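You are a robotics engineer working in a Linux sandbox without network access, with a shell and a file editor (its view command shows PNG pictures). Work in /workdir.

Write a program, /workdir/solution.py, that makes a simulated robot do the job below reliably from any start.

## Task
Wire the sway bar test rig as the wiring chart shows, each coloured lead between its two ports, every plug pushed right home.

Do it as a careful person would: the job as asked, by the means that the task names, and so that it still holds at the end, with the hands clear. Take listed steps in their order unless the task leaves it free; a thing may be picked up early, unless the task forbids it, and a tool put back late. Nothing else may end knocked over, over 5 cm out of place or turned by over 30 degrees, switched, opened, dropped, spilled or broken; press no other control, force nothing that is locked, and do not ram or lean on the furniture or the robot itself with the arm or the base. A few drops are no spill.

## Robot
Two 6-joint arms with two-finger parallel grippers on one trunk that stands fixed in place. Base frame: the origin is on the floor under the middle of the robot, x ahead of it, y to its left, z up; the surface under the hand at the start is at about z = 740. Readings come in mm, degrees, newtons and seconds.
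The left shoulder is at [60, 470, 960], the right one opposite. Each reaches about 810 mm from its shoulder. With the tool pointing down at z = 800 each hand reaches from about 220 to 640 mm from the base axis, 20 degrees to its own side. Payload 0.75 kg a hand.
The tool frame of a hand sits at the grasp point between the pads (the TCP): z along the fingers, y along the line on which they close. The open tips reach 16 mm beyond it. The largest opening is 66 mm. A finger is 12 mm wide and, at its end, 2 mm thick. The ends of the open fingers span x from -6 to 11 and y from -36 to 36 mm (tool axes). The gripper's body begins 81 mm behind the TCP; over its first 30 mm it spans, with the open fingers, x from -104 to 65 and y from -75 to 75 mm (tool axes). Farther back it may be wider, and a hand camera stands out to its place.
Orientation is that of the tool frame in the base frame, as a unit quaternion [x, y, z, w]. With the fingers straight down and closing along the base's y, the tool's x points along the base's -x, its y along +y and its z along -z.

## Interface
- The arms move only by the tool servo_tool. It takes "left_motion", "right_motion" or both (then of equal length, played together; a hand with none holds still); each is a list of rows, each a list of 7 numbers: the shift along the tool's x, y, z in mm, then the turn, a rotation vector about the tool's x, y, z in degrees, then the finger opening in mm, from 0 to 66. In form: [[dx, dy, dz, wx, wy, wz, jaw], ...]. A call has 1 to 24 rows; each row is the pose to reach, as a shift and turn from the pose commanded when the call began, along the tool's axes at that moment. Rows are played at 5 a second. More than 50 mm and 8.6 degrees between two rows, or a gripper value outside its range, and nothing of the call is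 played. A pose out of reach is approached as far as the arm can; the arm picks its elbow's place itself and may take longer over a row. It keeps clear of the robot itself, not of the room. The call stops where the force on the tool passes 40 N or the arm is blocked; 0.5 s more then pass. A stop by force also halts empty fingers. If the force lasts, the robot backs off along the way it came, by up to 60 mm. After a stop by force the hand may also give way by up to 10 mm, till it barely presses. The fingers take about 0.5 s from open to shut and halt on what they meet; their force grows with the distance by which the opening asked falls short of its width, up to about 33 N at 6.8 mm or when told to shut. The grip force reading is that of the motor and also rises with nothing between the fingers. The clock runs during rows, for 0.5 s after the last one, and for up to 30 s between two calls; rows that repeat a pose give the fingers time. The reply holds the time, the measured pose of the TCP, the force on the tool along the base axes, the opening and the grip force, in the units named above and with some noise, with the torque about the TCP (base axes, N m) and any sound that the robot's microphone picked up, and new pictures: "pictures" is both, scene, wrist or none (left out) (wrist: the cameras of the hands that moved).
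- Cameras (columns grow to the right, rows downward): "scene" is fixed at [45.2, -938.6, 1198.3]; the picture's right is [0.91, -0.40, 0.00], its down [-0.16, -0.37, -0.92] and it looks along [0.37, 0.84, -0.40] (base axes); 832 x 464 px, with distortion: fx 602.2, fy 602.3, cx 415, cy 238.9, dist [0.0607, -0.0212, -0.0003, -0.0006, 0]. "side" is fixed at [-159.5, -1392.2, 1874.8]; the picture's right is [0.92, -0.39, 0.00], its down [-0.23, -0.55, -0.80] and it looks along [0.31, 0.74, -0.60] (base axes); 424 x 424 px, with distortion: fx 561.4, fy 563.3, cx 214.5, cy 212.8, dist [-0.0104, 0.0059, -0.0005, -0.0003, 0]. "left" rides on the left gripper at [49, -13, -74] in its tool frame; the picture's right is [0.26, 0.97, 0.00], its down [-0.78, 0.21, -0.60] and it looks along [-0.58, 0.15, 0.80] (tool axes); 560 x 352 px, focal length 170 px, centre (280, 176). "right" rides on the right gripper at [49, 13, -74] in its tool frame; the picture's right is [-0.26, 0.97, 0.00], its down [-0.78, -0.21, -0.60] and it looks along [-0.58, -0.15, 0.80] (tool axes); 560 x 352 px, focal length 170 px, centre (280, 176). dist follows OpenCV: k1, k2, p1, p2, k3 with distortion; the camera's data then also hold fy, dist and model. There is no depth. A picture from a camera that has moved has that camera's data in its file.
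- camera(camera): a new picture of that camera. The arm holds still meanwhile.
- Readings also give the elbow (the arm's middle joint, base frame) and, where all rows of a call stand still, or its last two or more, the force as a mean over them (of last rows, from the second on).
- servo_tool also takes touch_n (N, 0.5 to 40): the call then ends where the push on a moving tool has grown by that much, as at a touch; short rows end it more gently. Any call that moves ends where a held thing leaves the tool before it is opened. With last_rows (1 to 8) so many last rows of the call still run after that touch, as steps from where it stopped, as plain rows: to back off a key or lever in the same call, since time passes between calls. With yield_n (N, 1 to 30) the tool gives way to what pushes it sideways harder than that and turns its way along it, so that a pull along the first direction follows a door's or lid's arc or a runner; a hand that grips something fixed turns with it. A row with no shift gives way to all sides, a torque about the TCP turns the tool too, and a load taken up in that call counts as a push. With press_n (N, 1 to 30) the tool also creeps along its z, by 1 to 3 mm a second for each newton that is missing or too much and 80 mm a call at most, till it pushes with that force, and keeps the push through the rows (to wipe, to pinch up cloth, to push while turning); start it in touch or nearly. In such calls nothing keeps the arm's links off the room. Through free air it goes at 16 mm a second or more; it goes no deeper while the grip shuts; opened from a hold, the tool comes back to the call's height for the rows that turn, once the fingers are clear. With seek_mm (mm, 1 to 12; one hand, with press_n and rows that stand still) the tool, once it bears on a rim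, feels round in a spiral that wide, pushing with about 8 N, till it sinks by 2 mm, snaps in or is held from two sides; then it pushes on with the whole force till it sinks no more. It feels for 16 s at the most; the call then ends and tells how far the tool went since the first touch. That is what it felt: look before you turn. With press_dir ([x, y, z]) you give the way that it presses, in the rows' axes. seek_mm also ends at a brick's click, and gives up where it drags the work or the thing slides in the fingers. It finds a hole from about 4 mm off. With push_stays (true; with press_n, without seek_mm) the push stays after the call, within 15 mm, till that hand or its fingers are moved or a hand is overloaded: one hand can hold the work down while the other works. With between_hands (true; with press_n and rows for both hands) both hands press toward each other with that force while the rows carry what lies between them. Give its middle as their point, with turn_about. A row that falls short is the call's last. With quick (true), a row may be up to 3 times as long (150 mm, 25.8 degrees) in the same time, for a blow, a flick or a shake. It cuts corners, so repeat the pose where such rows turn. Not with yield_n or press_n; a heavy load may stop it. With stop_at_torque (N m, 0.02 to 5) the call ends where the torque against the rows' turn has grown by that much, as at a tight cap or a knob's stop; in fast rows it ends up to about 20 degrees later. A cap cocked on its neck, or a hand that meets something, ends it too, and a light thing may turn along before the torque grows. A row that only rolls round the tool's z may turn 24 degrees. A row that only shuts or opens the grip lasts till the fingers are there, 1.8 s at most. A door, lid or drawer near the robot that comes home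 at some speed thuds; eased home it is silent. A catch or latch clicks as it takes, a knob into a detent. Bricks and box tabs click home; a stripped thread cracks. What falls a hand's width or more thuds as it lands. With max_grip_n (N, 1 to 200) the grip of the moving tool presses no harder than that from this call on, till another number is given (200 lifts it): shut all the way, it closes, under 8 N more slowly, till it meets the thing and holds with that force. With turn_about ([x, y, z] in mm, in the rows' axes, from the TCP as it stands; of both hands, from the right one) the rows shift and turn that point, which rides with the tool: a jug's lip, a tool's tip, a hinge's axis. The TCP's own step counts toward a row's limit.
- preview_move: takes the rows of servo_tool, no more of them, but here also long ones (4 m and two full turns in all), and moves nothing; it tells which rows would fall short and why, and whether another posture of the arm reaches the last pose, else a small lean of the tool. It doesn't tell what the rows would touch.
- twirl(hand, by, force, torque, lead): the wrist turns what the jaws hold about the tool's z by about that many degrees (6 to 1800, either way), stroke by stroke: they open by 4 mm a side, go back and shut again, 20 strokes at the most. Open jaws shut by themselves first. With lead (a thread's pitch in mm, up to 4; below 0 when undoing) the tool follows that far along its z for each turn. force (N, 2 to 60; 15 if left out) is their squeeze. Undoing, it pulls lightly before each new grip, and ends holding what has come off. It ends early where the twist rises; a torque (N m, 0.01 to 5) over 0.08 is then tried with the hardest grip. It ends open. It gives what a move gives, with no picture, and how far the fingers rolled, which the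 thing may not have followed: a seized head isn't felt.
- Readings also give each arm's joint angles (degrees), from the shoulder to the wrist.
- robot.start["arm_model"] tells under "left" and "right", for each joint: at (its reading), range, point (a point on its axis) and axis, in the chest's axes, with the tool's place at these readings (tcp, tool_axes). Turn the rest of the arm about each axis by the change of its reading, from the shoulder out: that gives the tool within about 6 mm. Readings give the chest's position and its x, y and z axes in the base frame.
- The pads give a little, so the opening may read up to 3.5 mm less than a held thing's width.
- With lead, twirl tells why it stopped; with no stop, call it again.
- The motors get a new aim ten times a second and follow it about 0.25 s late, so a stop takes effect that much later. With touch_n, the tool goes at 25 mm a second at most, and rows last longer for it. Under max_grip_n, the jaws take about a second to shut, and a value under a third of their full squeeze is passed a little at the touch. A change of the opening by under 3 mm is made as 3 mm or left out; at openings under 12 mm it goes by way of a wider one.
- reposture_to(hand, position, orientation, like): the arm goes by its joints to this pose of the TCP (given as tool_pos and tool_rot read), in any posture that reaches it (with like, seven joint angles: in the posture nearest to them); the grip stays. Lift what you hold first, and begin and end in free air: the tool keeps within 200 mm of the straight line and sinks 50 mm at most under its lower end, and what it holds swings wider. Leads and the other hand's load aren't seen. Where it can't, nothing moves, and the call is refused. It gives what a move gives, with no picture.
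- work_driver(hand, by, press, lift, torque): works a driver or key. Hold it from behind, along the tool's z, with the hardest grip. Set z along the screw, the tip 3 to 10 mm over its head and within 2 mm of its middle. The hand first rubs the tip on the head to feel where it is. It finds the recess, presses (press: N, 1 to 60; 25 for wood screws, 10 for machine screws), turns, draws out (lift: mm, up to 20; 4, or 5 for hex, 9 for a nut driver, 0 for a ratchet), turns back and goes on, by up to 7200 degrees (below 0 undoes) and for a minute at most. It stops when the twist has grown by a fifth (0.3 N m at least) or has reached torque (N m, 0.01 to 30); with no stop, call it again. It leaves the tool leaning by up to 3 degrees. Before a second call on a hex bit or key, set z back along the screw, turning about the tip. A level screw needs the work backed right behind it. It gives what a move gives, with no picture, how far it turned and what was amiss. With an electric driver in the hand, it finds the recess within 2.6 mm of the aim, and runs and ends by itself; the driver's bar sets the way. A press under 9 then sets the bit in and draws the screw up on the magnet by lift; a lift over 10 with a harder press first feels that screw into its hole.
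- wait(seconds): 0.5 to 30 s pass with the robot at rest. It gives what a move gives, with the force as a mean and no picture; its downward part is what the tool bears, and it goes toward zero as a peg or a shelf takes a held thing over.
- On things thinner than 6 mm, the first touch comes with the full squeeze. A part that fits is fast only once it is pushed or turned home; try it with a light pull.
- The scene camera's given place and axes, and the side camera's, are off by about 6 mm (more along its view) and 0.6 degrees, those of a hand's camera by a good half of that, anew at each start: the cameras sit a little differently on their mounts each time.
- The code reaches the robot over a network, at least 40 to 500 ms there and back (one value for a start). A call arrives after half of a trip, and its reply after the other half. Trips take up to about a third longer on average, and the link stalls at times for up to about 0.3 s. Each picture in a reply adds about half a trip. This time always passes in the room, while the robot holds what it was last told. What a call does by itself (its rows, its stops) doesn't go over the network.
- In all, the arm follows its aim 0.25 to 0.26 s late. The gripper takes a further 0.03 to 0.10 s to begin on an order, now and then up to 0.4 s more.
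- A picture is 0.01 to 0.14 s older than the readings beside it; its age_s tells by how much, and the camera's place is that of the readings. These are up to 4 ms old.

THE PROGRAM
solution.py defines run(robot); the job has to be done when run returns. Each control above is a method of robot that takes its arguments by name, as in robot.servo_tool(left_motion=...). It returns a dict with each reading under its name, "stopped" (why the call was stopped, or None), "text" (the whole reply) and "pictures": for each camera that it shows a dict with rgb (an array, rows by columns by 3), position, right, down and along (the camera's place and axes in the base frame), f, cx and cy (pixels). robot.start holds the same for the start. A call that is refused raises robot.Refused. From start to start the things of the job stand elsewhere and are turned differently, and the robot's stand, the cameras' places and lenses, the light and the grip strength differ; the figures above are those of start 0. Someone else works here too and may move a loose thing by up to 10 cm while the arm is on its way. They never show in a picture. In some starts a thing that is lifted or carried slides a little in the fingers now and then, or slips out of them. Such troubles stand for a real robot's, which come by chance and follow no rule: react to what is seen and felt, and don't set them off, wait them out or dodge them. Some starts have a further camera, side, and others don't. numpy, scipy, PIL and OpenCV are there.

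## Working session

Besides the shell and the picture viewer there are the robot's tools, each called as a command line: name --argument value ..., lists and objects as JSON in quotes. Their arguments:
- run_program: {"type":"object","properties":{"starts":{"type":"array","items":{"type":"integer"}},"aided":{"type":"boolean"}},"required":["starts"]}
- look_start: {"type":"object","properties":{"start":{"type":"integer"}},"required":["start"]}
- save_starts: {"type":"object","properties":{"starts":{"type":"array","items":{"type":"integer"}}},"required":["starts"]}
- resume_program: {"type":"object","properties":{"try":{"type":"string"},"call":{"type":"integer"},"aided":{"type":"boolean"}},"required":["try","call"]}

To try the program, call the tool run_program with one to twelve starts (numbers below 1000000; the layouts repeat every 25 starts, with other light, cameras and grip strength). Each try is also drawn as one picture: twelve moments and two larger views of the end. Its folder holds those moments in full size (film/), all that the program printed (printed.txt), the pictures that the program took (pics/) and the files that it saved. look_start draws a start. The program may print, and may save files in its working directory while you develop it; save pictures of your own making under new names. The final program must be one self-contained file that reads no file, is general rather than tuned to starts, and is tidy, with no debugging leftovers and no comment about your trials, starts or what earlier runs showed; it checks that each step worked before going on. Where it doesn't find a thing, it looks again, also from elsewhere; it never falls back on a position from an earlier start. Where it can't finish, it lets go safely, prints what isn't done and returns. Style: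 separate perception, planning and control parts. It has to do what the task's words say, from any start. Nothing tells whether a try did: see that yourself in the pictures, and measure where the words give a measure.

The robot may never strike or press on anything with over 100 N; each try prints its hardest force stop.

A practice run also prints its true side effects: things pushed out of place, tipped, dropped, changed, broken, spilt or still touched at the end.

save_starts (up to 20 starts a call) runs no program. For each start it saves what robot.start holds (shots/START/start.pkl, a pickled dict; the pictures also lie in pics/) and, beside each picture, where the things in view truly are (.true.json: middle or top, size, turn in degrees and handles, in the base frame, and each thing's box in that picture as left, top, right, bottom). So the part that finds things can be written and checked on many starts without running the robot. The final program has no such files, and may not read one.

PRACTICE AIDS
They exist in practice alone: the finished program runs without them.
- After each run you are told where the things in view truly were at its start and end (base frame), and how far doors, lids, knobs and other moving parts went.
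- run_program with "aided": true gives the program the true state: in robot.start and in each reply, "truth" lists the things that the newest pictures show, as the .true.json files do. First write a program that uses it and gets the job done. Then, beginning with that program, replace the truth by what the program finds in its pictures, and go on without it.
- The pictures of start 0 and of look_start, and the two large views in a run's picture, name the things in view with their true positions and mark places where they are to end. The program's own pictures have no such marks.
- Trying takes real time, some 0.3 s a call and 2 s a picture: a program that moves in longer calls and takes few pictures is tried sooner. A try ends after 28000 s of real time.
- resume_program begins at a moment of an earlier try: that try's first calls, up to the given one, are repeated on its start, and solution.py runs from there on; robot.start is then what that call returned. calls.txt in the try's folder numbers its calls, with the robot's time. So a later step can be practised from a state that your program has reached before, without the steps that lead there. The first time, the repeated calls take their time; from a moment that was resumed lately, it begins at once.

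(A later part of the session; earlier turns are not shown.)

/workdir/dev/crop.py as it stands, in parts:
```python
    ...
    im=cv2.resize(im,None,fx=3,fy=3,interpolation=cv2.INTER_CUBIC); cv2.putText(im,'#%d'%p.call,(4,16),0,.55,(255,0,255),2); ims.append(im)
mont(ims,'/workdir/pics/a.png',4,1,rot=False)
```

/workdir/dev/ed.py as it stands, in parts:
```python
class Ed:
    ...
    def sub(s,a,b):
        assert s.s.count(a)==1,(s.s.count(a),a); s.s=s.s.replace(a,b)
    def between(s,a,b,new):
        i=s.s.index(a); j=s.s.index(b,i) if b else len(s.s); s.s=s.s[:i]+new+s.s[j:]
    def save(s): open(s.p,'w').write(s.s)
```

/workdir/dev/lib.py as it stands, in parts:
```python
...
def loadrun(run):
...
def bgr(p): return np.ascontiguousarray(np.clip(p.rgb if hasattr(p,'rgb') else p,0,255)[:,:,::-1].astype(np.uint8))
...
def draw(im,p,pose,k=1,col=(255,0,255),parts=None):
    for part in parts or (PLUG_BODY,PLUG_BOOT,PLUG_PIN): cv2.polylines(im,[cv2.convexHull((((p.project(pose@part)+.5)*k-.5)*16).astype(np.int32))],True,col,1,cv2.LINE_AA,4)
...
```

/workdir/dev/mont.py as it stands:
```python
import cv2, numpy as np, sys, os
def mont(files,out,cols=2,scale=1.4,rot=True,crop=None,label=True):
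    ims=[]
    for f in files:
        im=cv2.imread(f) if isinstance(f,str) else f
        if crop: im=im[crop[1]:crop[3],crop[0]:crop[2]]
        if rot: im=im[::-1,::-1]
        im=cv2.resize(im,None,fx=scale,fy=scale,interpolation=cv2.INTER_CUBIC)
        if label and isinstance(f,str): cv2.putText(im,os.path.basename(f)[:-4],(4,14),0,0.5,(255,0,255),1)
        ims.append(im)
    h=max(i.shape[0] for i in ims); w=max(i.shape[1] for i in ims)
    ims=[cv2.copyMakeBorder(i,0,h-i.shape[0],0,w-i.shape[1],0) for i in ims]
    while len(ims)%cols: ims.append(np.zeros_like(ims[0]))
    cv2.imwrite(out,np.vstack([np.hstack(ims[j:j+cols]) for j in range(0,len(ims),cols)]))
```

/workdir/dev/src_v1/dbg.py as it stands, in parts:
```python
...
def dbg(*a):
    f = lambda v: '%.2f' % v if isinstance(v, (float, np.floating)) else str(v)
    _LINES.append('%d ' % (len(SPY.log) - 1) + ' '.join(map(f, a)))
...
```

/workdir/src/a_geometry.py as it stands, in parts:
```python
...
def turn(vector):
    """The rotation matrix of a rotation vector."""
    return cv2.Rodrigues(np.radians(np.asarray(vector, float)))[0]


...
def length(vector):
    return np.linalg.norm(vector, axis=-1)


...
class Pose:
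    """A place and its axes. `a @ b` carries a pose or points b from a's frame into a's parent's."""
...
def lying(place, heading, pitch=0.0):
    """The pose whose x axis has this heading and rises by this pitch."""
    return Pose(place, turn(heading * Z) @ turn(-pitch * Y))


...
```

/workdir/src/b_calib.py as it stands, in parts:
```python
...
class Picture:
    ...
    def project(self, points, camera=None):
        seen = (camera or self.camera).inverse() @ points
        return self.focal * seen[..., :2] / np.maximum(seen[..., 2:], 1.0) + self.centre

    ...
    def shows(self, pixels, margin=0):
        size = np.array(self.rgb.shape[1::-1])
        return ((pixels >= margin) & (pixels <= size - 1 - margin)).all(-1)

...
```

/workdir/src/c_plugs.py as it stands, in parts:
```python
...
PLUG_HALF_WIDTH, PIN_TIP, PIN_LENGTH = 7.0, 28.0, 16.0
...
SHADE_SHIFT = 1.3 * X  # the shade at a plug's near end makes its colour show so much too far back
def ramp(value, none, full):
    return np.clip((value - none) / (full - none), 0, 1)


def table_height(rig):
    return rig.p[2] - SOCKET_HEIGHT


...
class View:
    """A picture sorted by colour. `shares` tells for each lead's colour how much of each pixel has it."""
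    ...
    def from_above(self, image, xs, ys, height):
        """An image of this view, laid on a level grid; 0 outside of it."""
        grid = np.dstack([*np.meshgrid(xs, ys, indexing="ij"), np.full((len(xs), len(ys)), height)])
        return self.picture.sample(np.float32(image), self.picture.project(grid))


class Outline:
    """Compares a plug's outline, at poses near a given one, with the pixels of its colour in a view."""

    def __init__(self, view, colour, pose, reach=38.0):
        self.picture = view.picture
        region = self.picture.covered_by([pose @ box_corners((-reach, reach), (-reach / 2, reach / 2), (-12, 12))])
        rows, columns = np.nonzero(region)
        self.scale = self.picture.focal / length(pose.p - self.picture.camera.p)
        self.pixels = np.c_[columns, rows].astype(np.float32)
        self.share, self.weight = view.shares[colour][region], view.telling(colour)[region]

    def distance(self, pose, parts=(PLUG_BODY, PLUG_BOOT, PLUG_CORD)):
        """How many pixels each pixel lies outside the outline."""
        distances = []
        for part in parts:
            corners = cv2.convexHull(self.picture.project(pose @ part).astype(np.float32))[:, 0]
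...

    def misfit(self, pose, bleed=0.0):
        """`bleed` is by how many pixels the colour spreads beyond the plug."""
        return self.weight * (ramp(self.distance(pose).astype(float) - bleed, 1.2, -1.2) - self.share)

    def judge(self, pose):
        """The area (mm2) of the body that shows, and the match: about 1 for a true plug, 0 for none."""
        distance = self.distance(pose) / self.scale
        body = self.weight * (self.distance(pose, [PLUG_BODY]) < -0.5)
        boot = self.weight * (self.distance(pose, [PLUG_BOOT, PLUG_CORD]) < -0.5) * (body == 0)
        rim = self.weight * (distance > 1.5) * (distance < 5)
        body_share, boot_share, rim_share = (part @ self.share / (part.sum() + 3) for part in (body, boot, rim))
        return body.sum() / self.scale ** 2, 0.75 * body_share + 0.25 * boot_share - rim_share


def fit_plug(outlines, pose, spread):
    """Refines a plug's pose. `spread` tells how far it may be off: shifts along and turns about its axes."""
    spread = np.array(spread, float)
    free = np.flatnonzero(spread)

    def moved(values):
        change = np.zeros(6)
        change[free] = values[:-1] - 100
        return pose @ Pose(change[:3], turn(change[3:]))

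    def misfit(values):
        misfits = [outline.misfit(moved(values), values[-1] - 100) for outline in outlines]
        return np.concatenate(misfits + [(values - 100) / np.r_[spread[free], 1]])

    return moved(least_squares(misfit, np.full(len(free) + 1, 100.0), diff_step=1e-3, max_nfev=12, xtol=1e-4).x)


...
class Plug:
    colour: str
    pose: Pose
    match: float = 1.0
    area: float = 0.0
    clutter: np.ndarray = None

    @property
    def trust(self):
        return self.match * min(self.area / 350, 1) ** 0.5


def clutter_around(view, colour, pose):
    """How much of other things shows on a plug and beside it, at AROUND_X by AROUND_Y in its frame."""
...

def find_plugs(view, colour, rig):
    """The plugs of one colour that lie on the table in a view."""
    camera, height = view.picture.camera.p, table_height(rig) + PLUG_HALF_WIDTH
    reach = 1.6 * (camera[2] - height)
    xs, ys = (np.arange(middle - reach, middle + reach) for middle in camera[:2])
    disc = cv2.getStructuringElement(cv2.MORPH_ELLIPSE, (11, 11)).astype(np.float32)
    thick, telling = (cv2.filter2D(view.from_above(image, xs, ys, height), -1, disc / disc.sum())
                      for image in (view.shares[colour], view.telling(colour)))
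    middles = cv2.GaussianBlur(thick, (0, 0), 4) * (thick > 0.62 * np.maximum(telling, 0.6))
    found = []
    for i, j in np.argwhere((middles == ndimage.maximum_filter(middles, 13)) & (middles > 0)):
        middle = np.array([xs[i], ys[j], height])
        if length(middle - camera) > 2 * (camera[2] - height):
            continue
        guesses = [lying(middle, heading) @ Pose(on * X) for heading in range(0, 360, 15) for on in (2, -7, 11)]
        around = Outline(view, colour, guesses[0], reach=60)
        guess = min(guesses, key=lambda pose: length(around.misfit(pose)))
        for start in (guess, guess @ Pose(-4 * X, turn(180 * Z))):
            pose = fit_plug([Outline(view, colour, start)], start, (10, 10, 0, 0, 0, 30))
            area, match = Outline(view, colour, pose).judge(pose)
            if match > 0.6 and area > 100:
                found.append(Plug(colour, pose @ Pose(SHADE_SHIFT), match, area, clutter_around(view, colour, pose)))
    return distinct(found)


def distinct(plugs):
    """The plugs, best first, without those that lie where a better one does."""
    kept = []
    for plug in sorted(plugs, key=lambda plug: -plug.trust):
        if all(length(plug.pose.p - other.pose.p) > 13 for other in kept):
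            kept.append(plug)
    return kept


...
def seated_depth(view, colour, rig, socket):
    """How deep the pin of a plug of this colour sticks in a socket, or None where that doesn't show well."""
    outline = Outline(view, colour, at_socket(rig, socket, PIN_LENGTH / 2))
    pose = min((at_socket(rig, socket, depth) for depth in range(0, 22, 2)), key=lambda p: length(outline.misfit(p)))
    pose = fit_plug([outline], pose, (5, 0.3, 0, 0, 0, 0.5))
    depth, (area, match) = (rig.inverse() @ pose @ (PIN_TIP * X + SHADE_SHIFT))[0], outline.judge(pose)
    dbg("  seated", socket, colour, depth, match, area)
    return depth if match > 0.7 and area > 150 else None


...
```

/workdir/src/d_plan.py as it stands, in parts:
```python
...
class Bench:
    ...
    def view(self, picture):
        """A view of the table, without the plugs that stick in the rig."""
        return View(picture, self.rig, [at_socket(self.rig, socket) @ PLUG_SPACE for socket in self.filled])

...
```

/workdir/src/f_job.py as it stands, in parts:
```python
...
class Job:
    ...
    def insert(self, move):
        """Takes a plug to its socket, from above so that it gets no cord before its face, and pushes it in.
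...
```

```bash
cd /workdir/dev; cat > st4.py <<'E'
import glob,re,numpy as np,sys
np.set_printoptions(suppress=True,precision=1,linewidth=200)
rows=[]
for d in sorted(sum((glob.glob('/workdir/runs/%s*/dbg.txt'%a) for a in sys.argv[1:]),[])):
    cur=None
    for l in open(d):
        w=l.split()
        if len(w)<2: continue
        if w[1] in('touch','PRESS','MOVE'):
            if cur and cur['p']: rows.append(cur)
            cur=dict(run=d.split('/')[-2],call=w[0],kind=w[1],p=[],snap=False,lined=[])
        m=re.search(r'\[(.*?)\]',l)
        if cur and w[1]=='lined': cur['lined'].append(np.array(m.group(1).split(),float))
        if cur and w[1]=='push':
            cur['p'].append([float(w[2]),*map(float,m.group(1).split())]); cur['snap']|='SNAP' in l
    if cur and cur['p']: rows.append(cur)
ok=[r for r in rows if r['snap'] and r['kind']=='touch']
dev=lambda r:np.array([np.hypot(p[2],p[3]) for p in r['p'] if p[1]>6 and p[0]>0] or [0])
print(len(ok),'snapped; max lateral beyond 6mm: pct',np.percentile([dev(r).max() for r in ok],[50,90,95,99,100]))
for r in rows:
    if r['kind']=='touch' and (not r['snap'] or dev(r).max()>2.8): print(r['run'],r['call'],'SNAP' if r['snap'] else '-',len(r['lined']),' '.join('%g:%.0f/%.0f,%.0f'%tuple(p) for p in r['p']))
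E
python3 st4.py 015 016 017 018 | cut -c1-230
```

```text
273 snapped; max lateral beyond 6mm: pct [1.3 2.7 3.6 5.5 9.2]
015_start0 464 - 2 5:4/1,-0 8:11/0,-0 10:13/1,-1 12:13/1,-1 14:13/1,-1 14:10/1,-2 -6:9/0,-1
015_start1 78 - 1 5:-2/-2,-3 8:-2/-0,-6
015_start1 88 - 1 5:-2/-2,-4 8:-2/-0,-8
015_start1 359 - 1 5:2/-4,-8 8:2/-1,-4
015_start1 370 - 1 5:2/-5,-8 8:2/-2,-5
015_start1 381 - 2 5:2/-10,-4 8:2/-3,-5
015_start1 393 - 1 5:2/-4,-7 8:2/-1,-4
015_start1 404 - 1 5:4/-1,-4 8:7/-1,-4 10:9/-0,-6 12:13/-1,-7 14:13/-1,-7 14:9/-0,-8 -6:8/-0,-7
015_start1 467 - 1 5:-0/-9,-12 8:-0/-6,-12
015_start1 478 - 1 5:-0/-8,-12 8:-0/-5,-12
015_start1 753 - 1 5:6/-5,-5 8:6/-2,-9 10:6/-1,-8 12:6/-0,-7 14:6/0,-8 14:6/0,-2 16:6/1,-3 18:6/1,-3 20:6/1,-3 22:8/2,-4 24:13/2,-1 -6:0/10,-2
015_start11 338 - 1 5:-0/-6,-11 8:-0/-2,-8
015_start11 349 SNAP 2 5:5/-0,2 8:10/-0,3 10:16/-0,4 12:16/-0,2
015_start11 433 - 2 5:-1/2,-2 8:-2/3,-2
015_start11 447 - 2 5:-2/2,-3 8:-1/2,-3
015_start11 533 - 3 5:2/-0,-2 8:7/-0,-0 10:12/-0,1 12:11/-0,0 -6:10/-0,1
015_start3 78 - 1 5:-1/0,-2 8:-1/-0,-6
015_start3 86 - 1 5:-1/1,-1 8:-0/2,-5
015_start3 94 SNAP 1 5:3/0,-6 8:4/0,-6 10:8/0,-4 10:11/-0,-3 12:12/0,-3 14:13/0,-3 14:15/0,-3 16:19/1,-3 18:20/0,-4
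015_start3 569 SNAP 2 5:2/-1,-6 8:8/-0,-2 10:12/-0,-4 12:15/-0,-4 14:18/-0,-5 14:18/-0,-5
015_start4 78 - 1 5:-0/-3,-8 8:2/0,-5 10:5/0,-4
015_start4 455 - 1 5:-1/-4,-11 8:2/-0,2 10:10/-0,0 10:12/0,-0 12:10/-0,0 -6:10/-0,0
015_start9 493 - 1 5:8/-0,-2 10:12/-0,-1 12:14/-0,-1 14:12/1,-1 -6:7/1,-1
016_start10 78 SNAP 1 5:6/-1,0 8:10/-1,1 10:12/-1,0 12:13/-1,-0 14:14/-1,-1 14:16/-0,-1 16:19/-0,-1 18:21/-0,-2 20:22/-0,-4
016_start10 304 SNAP 2 5:6/-0,-1 8:8/0,-1 10:9/0,-2 12:10/0,-2 14:11/0,-2 14:13/0,-2 16:17/0,-2 18:18/0,-3
016_start10 477 SNAP 1 5:-0/-0,-4 8:6/-0,-2 10:10/0,-4 12:11/0,-4 14:12/-0,-5 14:16/-0,-4 16:17/-0,-5
016_start25 338 - 3 5:-1/-8,-12 8:-0/-3,-7
016_start25 356 SNAP 1 5:4/-1,-3 8:9/-0,-2 10:13/-0,-2 12:16/0,-2 14:16/0,-3
016_start25 472 - 1 5:5/0,0 8:10/0,-1 10:12/1,-2 12:12/1,-2 14:12/1,-2 14:8/0,-2 -6:8/-0,-2
016_start26 472 SNAP 1 5:2/-0,-2 8:6/-0,-2 10:8/-0,-3 10:9/-0,-3 12:10/-1,-4 14:10/-1,-4 14:12/-1,-3 16:14/-1,-4 18:17/-1,-4 20:18/-1,-5
016_start5 509 - 1 5:3/-3,-8 8:3/-0,-2
016_start5 520 - 3 5:8/0,0 10:9/0,-1 12:7/0,-1 -6:6/0,-1
016_start6 398 - 2 5:6/0,-3 8:10/0,-1 10:11/0,-2 12:12/0,-2 14:11/0,-2 14:11/-0,-2 16:8/0,-1 -6:-4/-8,-5
016_start6 482 - 3 5:5/-2,-1 8:5/-1,-6 10:5/-2,-7
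016_start6 502 - 1 5:5/-2,-1 8:5/-1,-8 10:5/-0,-8
016_start6 514 - 1 5:5/-2,-1 8:5/-2,-6 10:5/-2,-6
016_start6 526 SNAP 1 5:8/0,-0 10:10/-0,-6 12:15/0,-8 14:20/1,-8 14:21/1,-9
016_start8 337 - 1 5:-1/2,-2 8:-1/1,-6
016_start8 347 SNAP 3 5:3/-0,-2 8:8/-0,-1 10:12/-0,-2 12:15/-0,-2 14:15/-0,-3
016_start8 458 - 3 5:1/-2,-3 8:1/-3,-7
016_start8 477 SNAP 1 5:4/-0,1 8:10/0,-3 10:12/0,-5 12:13/0,-5 14:14/0,-5 14:18/0,-4 16:18/0,-5
016_start8 693 - 3 5:7/-0,-2 10:11/0,-2 12:11/0,-2 14:11/0,-1 14:7/0,-1 -6:-9/9,-9
016_start8 742 - 1 5:3/-6,-11 8:5/-2,-0 10:8/-3,-1 10:10/-1,-1 12:10/-0,-1 14:10/-0,-1 14:6/0,-2 -6:-14/9,-9
016_start8 802 - 1 5:-2/-5,-7 8:-2/-4,-7
016_start8 812 SNAP 2 5:5/0,-0 8:9/-0,-2 10:10/-0,-3 12:13/-0,-3 14:15/-0,-3 14:15/-0,-4
017_start27 499 - 2 5:7/0,1 8:10/0,-1 10:12/0,-2 12:13/0,-2
017_start31 396 - 1 5:5/0,-1 8:10/0,-0 10:13/0,-0 12:14/0,-1
017_start31 478 - 3 5:2/4,-10 8:2/3,-4
017_start31 497 SNAP 1 5:7/1,-1 8:11/1,-3 10:14/1,-4 12:16/1,-4 14:18/1,-5 14:19/1,-5
017_start31 569 - 2 5:2/3,-3 8:2/3,-8
017_start31 584 - 3 5:3/-7,-6 8:3/-1,-9
017_start31 602 - 1 5:3/-1,-6 8:2/1,-6
017_start31 613 SNAP 1 5:4/0,-4 8:11/0,-5 10:13/1,-7 12:15/1,-7 14:15/0,-6 14:17/0,-6 16:20/0,-6 18:21/1,-8
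017_start32 343 - 2 5:9/0,1 10:14/0,1
017_start32 503 - 1 5:4/0,-3 8:10/-0,-1 10:13/0,-2 12:15/0,-2
017_start34 366 - 2 5:0/0,-3 8:3/0,-3 10:6/-0,-1
017_start34 381 SNAP 1 5:-2/-9,-12 8:2/-0,-3 10:7/-0,-2 10:8/-0,-3 12:9/0,-3 14:10/-0,-3 14:12/-0,-2 16:14/-0,-2 18:16/-0,-4
017_start36 506 - 3 5:3/-0,-3 8:5/-0,-3 10:7/0,-2 10:10/-0,-1 12:12/-0,-1
017_start8 396 - 1 5:-1/-3,-3 8:-1/-2,-7
017_start8 490 - 1 5:-2/-2,-2 8:-2/-1,-7
017_start8 500 SNAP 1 5:2/0,0 8:7/1,-3 10:9/1,-4 12:10/1,-4 14:10/1,-5 14:11/1,-4 16:14/1,-4 18:16/1,-5 20:17/0,-5
017_start8 556 - 2 5:5/-1,-5 8:10/-0,-3 10:14/-0,-2
018_start28 441 - 3 5:-3/-0,-5 8:-3/1,-5
018_start28 458 SNAP 2 5:5/0,-1 8:8/-0,-2 10:9/0,-2 12:10/0,-3 14:14/-0,-2 14:15/0,-4
018_start29 78 - 1 5:-0/2,-3 8:-1/4,-11
018_start29 86 SNAP 1 5:5/-0,-3 8:9/0,-3 10:11/-0,-3 12:12/-1,-3 14:12/-0,-3 14:14/-0,-3 16:18/-0,-3 18:19/-0,-4
018_start29 445 - 3 5:1/-0,-6 8:11/-1,0 10:14/-0,-1
018_start30 167 - 2 5:1/-3,-5 8:0/3,-10
018_start30 182 SNAP 1 5:6/0,-2 8:10/0,-2 10:12/-0,-2 12:13/-1,-3 14:13/-1,-3 14:15/-0,-2 16:18/-0,-2 18:19/-0,-4
018_start30 214 - 1 5:-0/-3,-3 8:-0/-3,-5
018_start31 392 - 1 5:1/1,-4 8:3/1,-6 10:5/0,-6
018_start31 403 - 1 5:1/-0,-0 8:1/1,-6
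018_start31 412 - 1 5:1/-1,1 8:4/0,-4 10:5/0,-4
018_start31 422 - 3 5:2/-1,-2 8:1/-0,-6
018_start31 440 - 1 5:4/0,-2 8:6/0,-2 10:6/0,-2
018_start31 452 - 1 5:2/-1,-1 8:3/-1,-6 10:5/1,-6
018_start31 464 - 2 5:5/0,2 8:5/0,-6 10:7/1,-6 10:8/1,-5 12:11/0,-5
018_start31 614 - 2 5:10/1,0 10:13/1,-1
018_start51 78 - 1 5:-1/-4,-2 8:-1/-0,-8
018_start51 88 SNAP 1 5:5/-0,-2 8:9/0,-1 10:10/-0,-2 12:12/-0,-2 14:14/-0,-2 14:17/0,-2 16:18/0,-3
018_start51 288 - 2 5:-1/-4,-11 8:-1/-0,-7
018_start51 302 SNAP 1 5:5/-1,-2 8:10/-1,-2 10:13/-0,-2 12:15/-0,-2 14:16/-1,-3
018_start51 397 - 3 5:-0/3,-2 8:-0/3,-4
018_start51 415 SNAP 3 5:4/-0,-4 8:8/-0,-2 10:11/0,-2 12:14/0,-2 14:16/0,-2 14:17/-0,-3
018_start51 503 SNAP 3 5:9/0,-2 10:15/0,-2 12:21/0,-3 14:21/0,-4
018_start51 540 - 3 5:10/-14,-7 10:11/-4,-4 12:11/-3,-3 14:11/-2,-4 14:11/-3,-2 16:11/-1,-3 18:11/-0,-4 20:11/-0,-3 22:22/-1,-0 24:21/-0,-1 -6:16/-0,-1
018_start51 615 - 2 5:0/-9,-7 8:0/-0,-5
018_start51 629 SNAP 1 5:5/-0,-2 8:10/-0,-2 10:12/-0,-2 12:13/-0,-2 14:16/-0,-2 14:17/-0,-3
018_start8 450 - 1 5:1/-2,-2 8:1/-1,-5
018_start8 461 SNAP 2 5:2/-1,-0 8:8/0,-2 10:12/0,-4 12:13/1,-5 14:14/0,-6 14:16/0,-4 16:19/0,-5 18:20/0,-6
018_start8 560 - 1 5:-0/-2,-8 8:-0/-0,-7
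018_start8 571 SNAP 3 5:5/0,-1 8:9/0,-2 10:11/0,-4 12:12/0,-4 14:14/0,-4 14:16/0,-3 16:17/0,-4
```

```bash
cd /workdir/dev; cat ed.py; cp -r ../src src_v2; cat > /tmp/e1.py <<'E'
import sys; sys.path.insert(0,'/workdir/dev')
from ed import Ed
e=Ed('c_plugs.py')
e.sub('''    """Compares a plug's outline, at poses near a given one, with the pixels of its colour in a view."""

    def __init__(self, view, colour, pose, reach=38.0):
''','''    """Compares a plug's outline, at poses near a given one, with the pixels of its colour in a view.

    The pixels of a twin, a second plug of that colour at a known pose, are left out.
    """

    def __init__(self, view, colour, pose, reach=38.0, twin=None):
''')
e.sub('''        self.share, self.weight = view.shares[colour][region], view.telling(colour)[region]
''','''        self.share, self.weight = view.shares[colour][region], view.telling(colour)[region]
        if twin is not None:
            self.weight = self.weight * (self.distance(twin) > 1.5)
''')
e.sub('''    def misfit(self, pose, bleed=0.0):
        """`bleed` is by how many pixels the colour spreads beyond the plug."""
        return self.weight * (ramp(self.distance(pose).astype(float) - bleed, 1.2, -1.2) - self.share)
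''','''    def misfit(self, *poses, bleed=0.0):
        """`bleed` is by how many pixels the colour spreads beyond the plugs."""
        distance = np.min([self.distance(pose) for pose in poses], axis=0).astype(float)
        return self.weight * (ramp(distance - bleed, 1.2, -1.2) - self.share)
''')
e.sub('''def fit_plug(outlines, pose, spread):''','''def fit_plug(outline, pose, spread):''')
e.sub('''        misfits = [outline.misfit(moved(values), values[-1] - 100) for outline in outlines]
        return np.concatenate(misfits + [(values - 100) / np.r_[spread[free], 1]])
''','''        return np.r_[outline.misfit(moved(values), bleed=values[-1] - 100), (values - 100) / np.r_[spread[free], 1]]
''')
e.sub('pose = fit_plug([outline], pose,','pose = fit_plug(outline, pose,')
s=e.s; a=s.index('def find_plugs('); b=s.index('def distinct(')
e.s=s[:a]+'''def thick_places(view, colour, rig):
    """The middles of the patches of a colour on the table that are thicker than a cord."""
    camera, height = view.picture.camera.p, table_height(rig) + PLUG_HALF_WIDTH
    reach = 1.6 * (camera[2] - height)
    xs, ys = (np.arange(middle - reach, middle + reach) for middle in camera[:2])
    disc = cv2.getStructuringElement(cv2.MORPH_ELLIPSE, (11, 11)).astype(np.float32)
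    thick, telling = (cv2.filter2D(view.from_above(image, xs, ys, height), -1, disc / disc.sum())
                      for image in (view.shares[colour], view.telling(colour)))
    middles = cv2.GaussianBlur(thick, (0, 0), 4) * (thick > 0.62 * np.maximum(telling, 0.6))
    places = [np.array([xs[i], ys[j], height])
              for i, j in np.argwhere((middles == ndimage.maximum_filter(middles, 13)) & (middles > 0))]
    return [place for place in places if length(place - camera) < 2 * (camera[2] - height)]


def plug_at(view, colour, place, twin=None):
    """The plug that fits the pixels round a place best."""
    guesses = [lying(place, heading) @ Pose(on * X) for heading in range(0, 360, 15) for on in (2, -7, 11)]
    around = Outline(view, colour, guesses[0], 60, twin)
    guess, plugs = min(guesses, key=lambda pose: length(around.misfit(pose))), []
    for start in (guess, guess @ Pose(-4 * X, turn(180 * Z))):
        pose = fit_plug(Outline(view, colour, start, twin=twin), start, (10, 10, 0, 0, 0, 30))
        plugs.append(Plug(colour, pose, *Outline(view, colour, pose, twin=twin).judge(pose)))
    return max(plugs, key=lambda plug: (plug.likely, plug.trust))


def pair_at(view, colour, place):
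    """The two plugs, side by side, that fit the pixels round a place best."""
    guesses = [[lying(place, heading) @ Pose((2 + side * on, side * 7.5, 0)) for side in (1, -1)]
               for heading in range(0, 360, 15) for on in (0, 6, -6)]
    around = Outline(view, colour, lying(place, 0), 70)
    first, second = (Plug(colour, pose) for pose in min(guesses, key=lambda poses: length(around.misfit(*poses))))
    for _ in range(3):
        first, second = second, plug_at(view, colour, first.pose @ (-2 * X), twin=second.pose)
    return first, second


def find_plugs(view, colour, rig):
    """The plugs of one colour that lie on the table in a view. Two that touch show as one patch."""
    found = []
    for place in thick_places(view, colour, rig):
        plugs = [plug_at(view, colour, place)]
        if plugs[0].match < 0.8 and plugs[0].area > 200:
            pair = pair_at(view, colour, place)
            dbg_pair(view, colour, place, plugs[0], pair)
            if len(distinct(pair)) == 2 and all(plug.match > 0.78 and plug.area > 200 for plug in pair):
                plugs = pair
        found += [Plug(colour, plug.pose @ Pose(SHADE_SHIFT), plug.match, plug.area,
                       clutter_around(view, colour, plug.pose)) for plug in plugs if plug.likely]
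    return distinct(found)


'''+s[b:]
e.sub('''        """The area (mm2) of the body that shows, and the match: about 1 for a true plug, 0 for none."""''','''        """The match, about 1 for a true plug and 0 for none, and the area (mm2) of the body that shows."""''')
e.sub('''        return body.sum() / self.scale ** 2, 0.75 * body_share + 0.25 * boot_share - rim_share''','''        return 0.75 * body_share + 0.25 * boot_share - rim_share, body.sum() / self.scale ** 2''')
e.sub('depth, (area, match) =','depth, (match, area) =')
e.sub('''    @property
    def trust(self):''','''    @property
    def likely(self):
        return self.match > 0.6 and self.area > 100

    @property
    def trust(self):''')
e.sub('other.pose.p) > 13 for','other.pose.p) > 12 for')
e.save()
E
python3 /tmp/e1.py
cat > t8.py <<'E'
from lib import *
import lib
R=[]
def dbg_pair(view,colour,place,one,pair): R.append((view,colour,place,one,pair))
lib.dbg_pair=dbg_pair
P,rig,cal,log=loadrun('018_start30'); ims=[]
for p in P:
    if p.call>425 and length(p.camera.p[:2]-(430,240))<200:
        t=time.time(); v=View(p,rig); R.clear(); f=find_plugs(v,'yellow',rig)
        print(p.call,'%.1fs'%(time.time()-t),[(q.pose.p[:2].round().tolist(),round(q.pose.heading),round(float(q.match),2),round(q.area)) for q in f],'|',[(round(float(o.match),2),[(round(float(q.match),2),round(q.area)) for q in pr],round(length(pr[0].pose.p-pr[1].pose.p))) for _,_,_,o,pr in R])
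        for _,_,pl,o,pr in R:
            big=cv2.resize(bgr(p),None,fx=3,fy=3,interpolation=cv2.INTER_CUBIC)
            for q in pr: draw(big,p,q.pose,3)
            c=np.rint(p.project(pl)).astype(int)*3+300; big=cv2.copyMakeBorder(big,300,300,300,300,0)[c[1]-110:c[1]+110,c[0]-110:c[0]+110].copy(); cv2.putText(big,str(p.call),(4,16),0,.55,(255,0,255),2); ims.append(big)
mont(ims[:28],'/workdir/pics/a.png',7,1,rot=False)
E
python3 t8.py | cut -c1-220
```

```text
class Ed:
    def __init__(s,name): s.p='/workdir/src/'+name; s.s=open(s.p).read()
    def sub(s,a,b):
        assert s.s.count(a)==1,(s.s.count(a),a); s.s=s.s.replace(a,b)
    def between(s,a,b,new):
        i=s.s.index(a); j=s.s.index(b,i) if b else len(s.s); s.s=s.s[:i]+new+s.s[j:]
    def save(s): open(s.p,'w').write(s.s)
443 4.1s [([427.0, 243.0], 73, 0.88, 386), ([419.0, 260.0], 67, 0.82, 381)] | [(0.59, [(0.49, 337), (0.55, 50)], 1), (0.56, [(0.46, 377), (0.26, 504)], 26), (0.44, [(0.42, 928), (0.46, 797)], 39), (0.46, [(0.41, 234), (0
445 1.2s [([428.0, 244.0], 72, 0.92, 638), ([420.0, 261.0], 67, 0.88, 769)] | [(0.47, [(0.3, 102), (0.42, 459)], 13), (0.41, [(0.44, 879), (0.64, 711)], 59), (0.23, [(0.92, 638), (0.88, 769)], 19)]
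447 3.2s [([427.0, 243.0], 73, 0.91, 343), ([420.0, 261.0], 66, 0.89, 336)] | [(0.59, [(0.0, 0), (0.16, 825)], 15), (0.46, [(0.7, 99), (0.31, 33)], 6), (0.38, [(0.38, 1233), (0.52, 674)], 50), (0.54, [(0.5, 474), (0.47, 
449 1.5s [([428.0, 244.0], 72, 0.95, 496), ([420.0, 262.0], 67, 0.94, 500)] | [(0.51, [(0.0, 0), (0.12, 270)], 8), (0.52, [(0.17, 638), (0.16, 5)], 2), (0.49, [(0.2, 6), (0.16, 3)], 3), (0.25, [(0.95, 496), (0.94, 500)],
451 2.4s [] | [(0.55, [(0.63, 238), (0.46, 761)], 37), (0.3, [(0.3, 43), (0.19, 367)], 16), (0.39, [(0.49, 887), (0.45, 741)], 45), (0.39, [(0.4, 1027), (0.12, 881)], 63), (0.48, [(0.24, 395), (0.46, 165)], 7), (0.45, [(
469 2.3s [([429.0, 244.0], 72, 0.95, 472), ([420.0, 261.0], 67, 0.94, 478)] | [(0.54, [(0.0, 0), (0.13, 258)], 7), (0.29, [(0.0, 0), (0.32, 71)], 5), (0.5, [(0.46, 454), (0.28, 150)], 8), (0.42, [(0.38, 372), (0.44, 177)
471 2.7s [([428.0, 242.0], 71, 0.89, 438), ([420.0, 262.0], 65, 0.88, 464)] | [(0.48, [(0.0, 279), (0.14, 28)], 15), (0.4, [(0.41, 2426), (0.09, 180)], 39), (0.43, [(0.25, 4), (0.16, 105)], 3), (0.49, [(0.45, 1421), (0.5
473 0.5s [([428.0, 244.0], 71, 0.93, 810), ([420.0, 261.0], 66, 0.84, 961)] | [(0.33, [(0.93, 810), (0.84, 961)], 20)]
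475 1.4s [([428.0, 244.0], 72, 0.82, 759), ([420.0, 261.0], 67, 0.81, 929)] | [(0.37, [(0.17, 28), (-0.18, 1027)], 58), (0.51, [(0.0, 0), (0.18, 320)], 5), (0.41, [(0.43, 361), (0.25, 444)], 8), (0.22, [(0.82, 759), (0.8
477 2.4s [([343.0, 141.0], 43, 0.61, 482)] | [(0.61, [(0.41, 423), (0.14, 239)], 33), (0.4, [(0.43, 634), (0.54, 139)], 3), (0.46, [(0.27, 290), (0.73, 68)], 14), (0.46, [(0.49, 211), (0.13, 76)], 5), (0.55, [(0.53, 228)
496 3.5s [] | [(0.15, [(0.16, 175), (0.51, 6)], 31), (0.51, [(0.16, 4), (0.29, 73)], 7), (0.53, [(0.47, 553), (0.49, 272)], 35), (0.45, [(0.53, 100), (0.19, 101)], 8), (0.44, [(0.66, 11), (0.27, 20)], 8), (0.44, [(0.19, 
502 2.8s [([426.0, 235.0], 71, 0.75, 250), ([342.0, 141.0], 43, 0.64, 325)] | [(0.64, [(0.61, 271), (0.52, 212)], 16), (0.47, [(0.35, 118), (0.11, 3)], 2), (0.57, [(0.66, 355), (0.47, 417)], 44), (0.42, [(0.45, 498), (0.
504 1.9s [([429.0, 244.0], 72, 0.95, 476), ([420.0, 261.0], 67, 0.94, 480)] | [(0.54, [(0.45, 503), (0.0, 0)], 9), (0.49, [(0.48, 560), (0.56, 77)], 1), (0.42, [(0.19, 14), (0.16, 12)], 5), (0.49, [(0.22, 417), (0.37, 47
506 2.3s [([342.0, 141.0], 42, 0.66, 331), ([426.0, 236.0], 72, 0.76, 222)] | [(0.66, [(0.54, 351), (0.5, 365)], 34), (0.45, [(0.12, 0), (0.19, 96)], 5), (0.56, [(0.64, 368), (0.48, 422)], 45), (0.49, [(0.33, 350), (0.49
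508 1.8s [([429.0, 244.0], 72, 0.95, 473), ([420.0, 261.0], 67, 0.94, 480)] | [(0.54, [(0.47, 967), (0.23, 0)], 43), (0.45, [(0.44, 257), (0.21, 9)], 3), (0.49, [(0.48, 474), (0.3, 155)], 8), (0.46, [(0.21, 8), (0.16, 1)
527 2.7s [([383.0, 164.0], -161, 0.6, 319)] | [(0.48, [(0.6, 567), (0.62, 786)], 48), (0.58, [(0.5, 252), (0.57, 688)], 35), (0.38, [(0.42, 1827), (0.51, 1126)], 41), (0.6, [(0.8, 266), (0.48, 355)], 43), (0.48, [(0.64, 
529 2.9s [] | [(0.52, [(0.17, 36), (0.24, 128)], 8), (0.45, [(0.53, 620), (0.46, 544)], 30), (0.5, [(0.48, 530), (0.51, 548)], 28), (0.51, [(0.52, 184), (0.45, 189)], 6), (0.56, [(0.54, 339), (0.46, 279)], 30), (0.47, [(
531 2.3s [([457.0, 228.0], 44, 0.84, 357), ([453.0, 242.0], 34, 0.81, 328), ([316.0, 164.0], -160, 0.64, 448)] | [(0.64, [(0.63, 140), (0.54, 551)], 38), (0.5, [(0.22, 473), (0.16, 59)], 10), (0.43, [(0.36, 289), (0.43, 
533 0.7s [([453.0, 243.0], 36, 0.94, 538), ([458.0, 229.0], 43, 0.92, 525)] | [(0.56, [(0.36, 100), (0.56, 615)], 55), (0.32, [(0.92, 525), (0.94, 538)], 16)]
535 2.2s [] | [(0.39, [(0.23, 462), (0.3, 710)], 13), (0.41, [(0.21, 28), (0.36, 17)], 2), (0.33, [(0.23, 371), (0.27, 482)], 7), (0.43, [(0.51, 193), (0.54, 285)], 5), (0.27, [(0.75, 609), (0.78, 716)], 14)]
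553 1.2s [([458.0, 228.0], 43, 0.93, 449), ([454.0, 243.0], 35, 0.92, 429)] | [(0.53, [(-0.0, 0), (0.22, 49)], 8), (0.52, [(0.51, 444), (0.48, 89)], 1), (0.35, [(0.93, 449), (0.92, 429)], 16)]
557 2.3s [] | [(0.57, [(0.28, 229), (0.23, 7)], 12), (0.55, [(0.51, 199), (0.58, 86)], 5), (0.51, [(0.54, 437), (0.43, 477)], 30), (0.47, [(0.51, 196), (0.45, 137)], 9), (0.41, [(0.4, 352), (0.5, 376)], 71), (0.43, [(0.5
559 3.0s [] | [(0.5, [(0.35, 435), (0.2, 48)], 6), (0.41, [(0.41, 1015), (0.47, 1289)], 50), (0.49, [(0.23, 159), (0.19, 15)], 3), (0.45, [(0.44, 553), (0.17, 78)], 3), (0.49, [(0.27, 167), (0.41, 278)], 7), (0.48, [(0.3
561 0.9s [([454.0, 243.0], 34, 0.92, 475), ([458.0, 228.0], 43, 0.91, 514)] | [(0.55, [(0.6, 198), (0.17, 255)], 7), (0.32, [(0.91, 514), (0.92, 475)], 16)]
563 2.4s [([458.0, 229.0], 42, 0.81, 437), ([454.0, 242.0], 35, 0.8, 523)] | [(0.45, [(0.0, 0), (0.09, 320)], 7), (0.41, [(0.18, 913), (0.45, 235)], 17), (0.48, [(0.54, 201), (0.2, 114)], 4), (0.48, [(0.5, 656), (0.4, 68
565 2.6s [] | [(0.47, [(0.54, 104), (0.47, 166)], 8), (0.57, [(0.5, 422), (0.53, 208)], 12), (0.47, [(0.42, 428), (0.49, 475)], 34), (0.54, [(0.6, 433), (0.49, 432)], 47), (0.44, [(0.45, 124), (0.22, 9)], 1), (0.57, [(0.
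597 3.1s [] | [(0.52, [(0.26, 361), (0.2, 25)], 11), (0.52, [(0.5, 218), (0.59, 57)], 2), (0.5, [(0.48, 799), (0.46, 585)], 43), (0.44, [(0.21, 423), (0.47, 275)], 8), (0.51, [(0.54, 355), (0.48, 389)], 53), (0.53, [(0.5
599 0.9s [([459.0, 229.0], 42, 0.91, 466), ([454.0, 243.0], 35, 0.91, 534)] | [(0.52, [(0.4, 366), (0.18, 14)], 3), (0.38, [(0.91, 466), (0.91, 534)], 15)]
601 2.2s [] | [(0.35, [(0.11, 142), (0.19, 6)], 6), (0.5, [(0.37, 336), (0.12, 5)], 3), (0.49, [(0.31, 3), (0.24, 25)], 3), (0.47, [(0.51, 245), (0.14, 156)], 6), (0.4, [(0.0, 0), (0.36, 62)], 2), (0.3, [(0.83, 329), (0.
603 1.3s [([458.0, 228.0], 44, 0.91, 431), ([454.0, 243.0], 34, 0.91, 397)] | [(0.5, [(0.29, 777), (0.57, 224)], 6), (0.53, [(0.49, 441), (0.49, 82)], 1), (0.3, [(0.91, 431), (0.91, 397)], 15)]
605 2.3s [] | [(0.55, [(0.66, 168), (0.41, 475)], 7), (0.45, [(0.0, 10), (0.37, 772)], 43), (0.44, [(0.24, 605), (0.37, 306)], 11), (0.47, [(0.55, 180), (0.38, 532)], 15), (0.4, [(0.0, 2), (0.16, 14)], 3), (0.32, [(0.75,
635 1.6s [([454.0, 242.0], 35, 0.85, 592), ([458.0, 229.0], 42, 0.84, 505)] | [(0.42, [(0.36, 276), (0.35, 89)], 30), (0.58, [(-0.05, 0), (0.0, 0)], 7), (0.49, [(0.48, 754), (0.48, 720)], 62), (0.38, [(0.84, 505), (0.85,
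637 3.2s [([458.0, 229.0], 43, 0.74, 361)] | [(0.52, [(0.68, 117), (0.42, 78)], 1), (0.51, [(0.43, 454), (0.51, 567)], 32), (0.49, [(0.51, 581), (0.48, 492)], 44), (0.47, [(0.45, 164), (0.58, 205)], 10), (0.5, [(0.49, 43
639 2.5s [] | [(0.47, [(0.46, 332), (0.4, 193)], 14), (0.49, [(0.0, 0), (0.76, 36)], 2), (0.49, [(0.49, 338), (0.16, 0)], 3), (0.5, [(0.45, 87), (0.16, 2)], 6), (0.53, [(0.25, 124), (0.68, 160)], 6), (0.5, [(0.5, 204), (
641 0.5s [([458.0, 228.0], 44, 0.9, 787), ([454.0, 243.0], 34, 0.88, 700)] | [(0.31, [(0.9, 787), (0.88, 700)], 16)]
643 3.0s [([458.0, 228.0], 44, 0.87, 353), ([453.0, 242.0], 34, 0.81, 329), ([317.0, 164.0], -158, 0.6, 494)] | [(0.6, [(0.35, 398), (0.55, 700)], 27), (0.48, [(0.43, 794), (0.41, 818)], 41), (0.51, [(0.22, 473), (0.19, 
645 0.9s [([454.0, 243.0], 35, 0.94, 544), ([458.0, 228.0], 42, 0.93, 532)] | [(0.56, [(0.36, 67), (0.55, 630)], 55), (0.33, [(0.93, 532), (0.94, 544)], 16)]
647 2.1s [] | [(0.42, [(0.21, 13), (0.13, 8)], 4), (0.37, [(0.34, 29), (0.18, 43)], 3), (0.07, [(-0.17, 14), (0.18, 535)], 24), (0.4, [(0.49, 201), (0.54, 300)], 5), (0.29, [(0.76, 623), (0.76, 752)], 14)]
```

```bash
cd /workdir/dev; cat > /tmp/e2.py <<'E'
import sys; sys.path.insert(0,'/workdir/dev')
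from ed import Ed
e=Ed('c_plugs.py')
e.between('def pair_at(','def distinct(','''def pair_at(view, plug):
    """The two plugs, side by side, that fit the pixels round a doubtful one better than it does, or None."""
    around = Outline(view, plug.colour, plug.pose, 70)
    guesses = [[plug.pose @ Pose(aside * Y, turn(heading * Z)) @ Pose((side * on, side * 8, 0)) for side in (1, -1)]
               for heading in range(0, 360, 20) for on in (0, 7, -7) for aside in (0, 7, -7)]
    guess = min(guesses, key=lambda poses: length(around.misfit(*poses)))
    if length(around.misfit(*guess)) > length(around.misfit(plug.pose)):
        return None
    first, second = (Plug(plug.colour, pose) for pose in guess)
    for _ in range(3):
        first, second = second, plug_at(view, plug.colour, first.pose @ (-2 * X), twin=second.pose)
    pair = distinct([first, second])
    dbg_pair(view, plug.colour, plug.pose.p, plug, (first, second))
    return pair if len(pair) == 2 and all(one.match > 0.72 and one.area > 200 for one in pair) else None


def find_plugs(view, colour, rig):
    """The plugs of one colour that lie on the table in a view. Two that lie close together show as one patch."""
    found = []
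    for place in thick_places(view, colour, rig):
        plug = plug_at(view, colour, place)
        found += (plug.match < 0.8 and plug.area > 200 and pair_at(view, plug)) or [plug]
    return distinct([Plug(colour, plug.pose @ Pose(SHADE_SHIFT), plug.match, plug.area,
                          clutter_around(view, colour, plug.pose)) for plug in found if plug.likely])


''')
e.save()
E
python3 /tmp/e2.py; python3 t8.py | cut -c1-200
```

```text
443 2.8s [([428.0, 244.0], 73, 0.88, 383), ([419.0, 260.0], 67, 0.83, 389)] | [(0.48, [(0.51, 402), (0.11, 452)], 33), (0.26, [(0.88, 383), (0.83, 389)], 18)]
445 1.2s [([428.0, 245.0], 72, 0.9, 637), ([420.0, 261.0], 67, 0.88, 769)] | [(0.41, [(0.44, 882), (0.26, 696)], 24), (0.23, [(0.9, 637), (0.88, 769)], 18)]
447 2.0s [([427.0, 244.0], 73, 0.91, 347), ([420.0, 261.0], 66, 0.89, 328)] | [(0.25, [(0.91, 347), (0.89, 328)], 19)]
449 1.1s [([428.0, 244.0], 72, 0.94, 496), ([420.0, 262.0], 67, 0.94, 498)] | [(0.25, [(0.94, 496), (0.94, 498)], 19)]
451 1.7s [] | [(0.26, [(0.57, 718), (0.65, 751)], 29)]
469 2.0s [([429.0, 244.0], 72, 0.95, 473), ([420.0, 261.0], 67, 0.94, 475)] | [(0.29, [(0.57, 286), (0.0, 0)], 36), (0.42, [(0.42, 611), (0.66, 504)], 36), (0.27, [(0.95, 473), (0.94, 475)], 19)]
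471 2.2s [([428.0, 242.0], 71, 0.88, 424), ([420.0, 262.0], 65, 0.88, 464)] | [(0.42, [(0.44, 748), (0.29, 578)], 34), (0.34, [(0.88, 424), (0.88, 464)], 21)]
473 0.5s [([428.0, 244.0], 71, 0.92, 1024), ([420.0, 261.0], 66, 0.85, 945)] | [(0.33, [(0.85, 945), (0.92, 1024)], 20)]
475 1.2s [([428.0, 244.0], 72, 0.83, 752), ([420.0, 261.0], 67, 0.81, 927)] | [(0.22, [(0.83, 752), (0.81, 927)], 18)]
477 1.6s [([343.0, 141.0], 43, 0.61, 482)] | [(0.35, [(0.65, 385), (0.63, 530)], 31)]
496 1.9s [] | [(0.15, [(0.67, 19), (0.28, 141)], 18)]
502 1.5s [([426.0, 235.0], 71, 0.75, 250), ([342.0, 141.0], 43, 0.64, 325)] | []
504 1.4s [([429.0, 243.0], 72, 0.95, 478), ([420.0, 261.0], 67, 0.93, 482)] | [(0.28, [(0.95, 478), (0.93, 482)], 20)]
506 1.4s [([342.0, 141.0], 42, 0.66, 331), ([426.0, 236.0], 72, 0.76, 222)] | []
508 1.5s [([429.0, 244.0], 72, 0.95, 479), ([420.0, 262.0], 67, 0.94, 484)] | [(0.3, [(0.95, 479), (0.94, 484)], 20)]
527 2.0s [([442.0, 237.0], 73, 0.88, 418), ([466.0, 233.0], 86, 0.83, 441), ([383.0, 164.0], -161, 0.6, 319)] | [(0.48, [(0.88, 418), (0.83, 441)], 24), (0.48, [(0.6, 295), (0.86, 304)], 18)]
529 1.9s [([458.0, 228.0], 43, 0.84, 343), ([453.0, 241.0], 34, 0.79, 351)] | [(0.31, [(0.84, 343), (0.79, 351)], 14)]
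531 1.6s [([457.0, 228.0], 44, 0.84, 361), ([453.0, 242.0], 34, 0.81, 328), ([316.0, 164.0], -160, 0.64, 448)] | [(0.33, [(0.84, 361), (0.81, 328)], 15)]
533 0.7s [([453.0, 243.0], 36, 0.94, 534), ([459.0, 229.0], 42, 0.94, 525)] | [(0.32, [(0.94, 534), (0.94, 525)], 16)]
535 1.8s [([455.0, 242.0], 35, 0.78, 716), ([460.0, 229.0], 40, 0.76, 604)] | [(0.33, [(0.19, 715), (0.14, 581)], 13), (0.27, [(0.76, 604), (0.78, 716)], 14)]
553 1.0s [([459.0, 229.0], 43, 0.94, 456), ([454.0, 243.0], 35, 0.91, 427)] | [(0.35, [(0.91, 427), (0.94, 456)], 16)]
557 1.9s [([457.0, 228.0], 44, 0.8, 336), ([452.0, 241.0], 35, 0.75, 297)] | [(0.41, [(0.57, 320), (0.49, 369)], 21), (0.43, [(0.68, 267), (0.8, 327)], 14), (0.3, [(0.8, 336), (0.75, 297)], 15)]
559 1.8s [([441.0, 232.0], -131, 0.89, 342), ([458.0, 223.0], -104, 0.84, 296)] | [(0.36, [(0.89, 342), (0.84, 296)], 18)]
561 0.8s [([454.0, 243.0], 34, 0.91, 472), ([458.0, 228.0], 43, 0.9, 522)] | [(0.32, [(0.9, 522), (0.91, 472)], 16)]
563 1.8s [([458.0, 229.0], 42, 0.8, 440), ([454.0, 242.0], 35, 0.8, 523)] | [(0.3, [(0.51, 549), (0.8, 390)], 12), (0.32, [(0.8, 440), (0.8, 523)], 14)]
565 1.5s [] | []
597 2.2s [] | [(0.49, [(0.55, 371), (0.37, 370)], 27), (0.34, [(0.54, 374), (0.8, 380)], 27)]
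599 0.7s [([458.0, 229.0], 42, 0.92, 476), ([453.0, 243.0], 35, 0.9, 529)] | [(0.38, [(0.92, 476), (0.9, 529)], 15)]
601 1.4s [([457.0, 228.0], 45, 0.83, 335), ([453.0, 242.0], 33, 0.73, 292)] | [(0.3, [(0.83, 335), (0.73, 292)], 15)]
603 1.0s [([454.0, 243.0], 34, 0.92, 389), ([459.0, 229.0], 44, 0.91, 430)] | [(0.3, [(0.92, 389), (0.91, 430)], 15)]
605 1.5s [([453.0, 242.0], 35, 0.76, 492), ([458.0, 229.0], 43, 0.76, 410)] | [(0.32, [(0.76, 410), (0.76, 492)], 14)]
635 1.1s [([459.0, 229.0], 42, 0.86, 493), ([454.0, 242.0], 35, 0.86, 592)] | [(0.38, [(0.86, 493), (0.86, 592)], 14)]
637 2.1s [([458.0, 229.0], 43, 0.74, 361)] | [(0.46, [(0.51, 396), (0.74, 360)], 35), (0.74, [(0.81, 360), (0.69, 84)], 17)]
639 1.3s [] | []
641 0.6s [([458.0, 228.0], 44, 0.9, 797), ([454.0, 243.0], 34, 0.88, 704)] | [(0.31, [(0.9, 797), (0.88, 704)], 16)]
643 1.8s [([458.0, 228.0], 44, 0.87, 355), ([453.0, 242.0], 34, 0.81, 325), ([317.0, 164.0], -158, 0.6, 494)] | [(0.33, [(0.87, 355), (0.81, 325)], 15)]
645 0.7s [([454.0, 243.0], 36, 0.94, 540), ([459.0, 229.0], 43, 0.93, 532)] | [(0.33, [(0.94, 540), (0.93, 532)], 16)]
647 1.7s [([459.0, 229.0], 40, 0.76, 623), ([455.0, 242.0], 35, 0.76, 752)] | [(0.07, [(0.14, 511), (0.12, 238)], 7), (0.29, [(0.76, 623), (0.76, 752)], 14)]
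```

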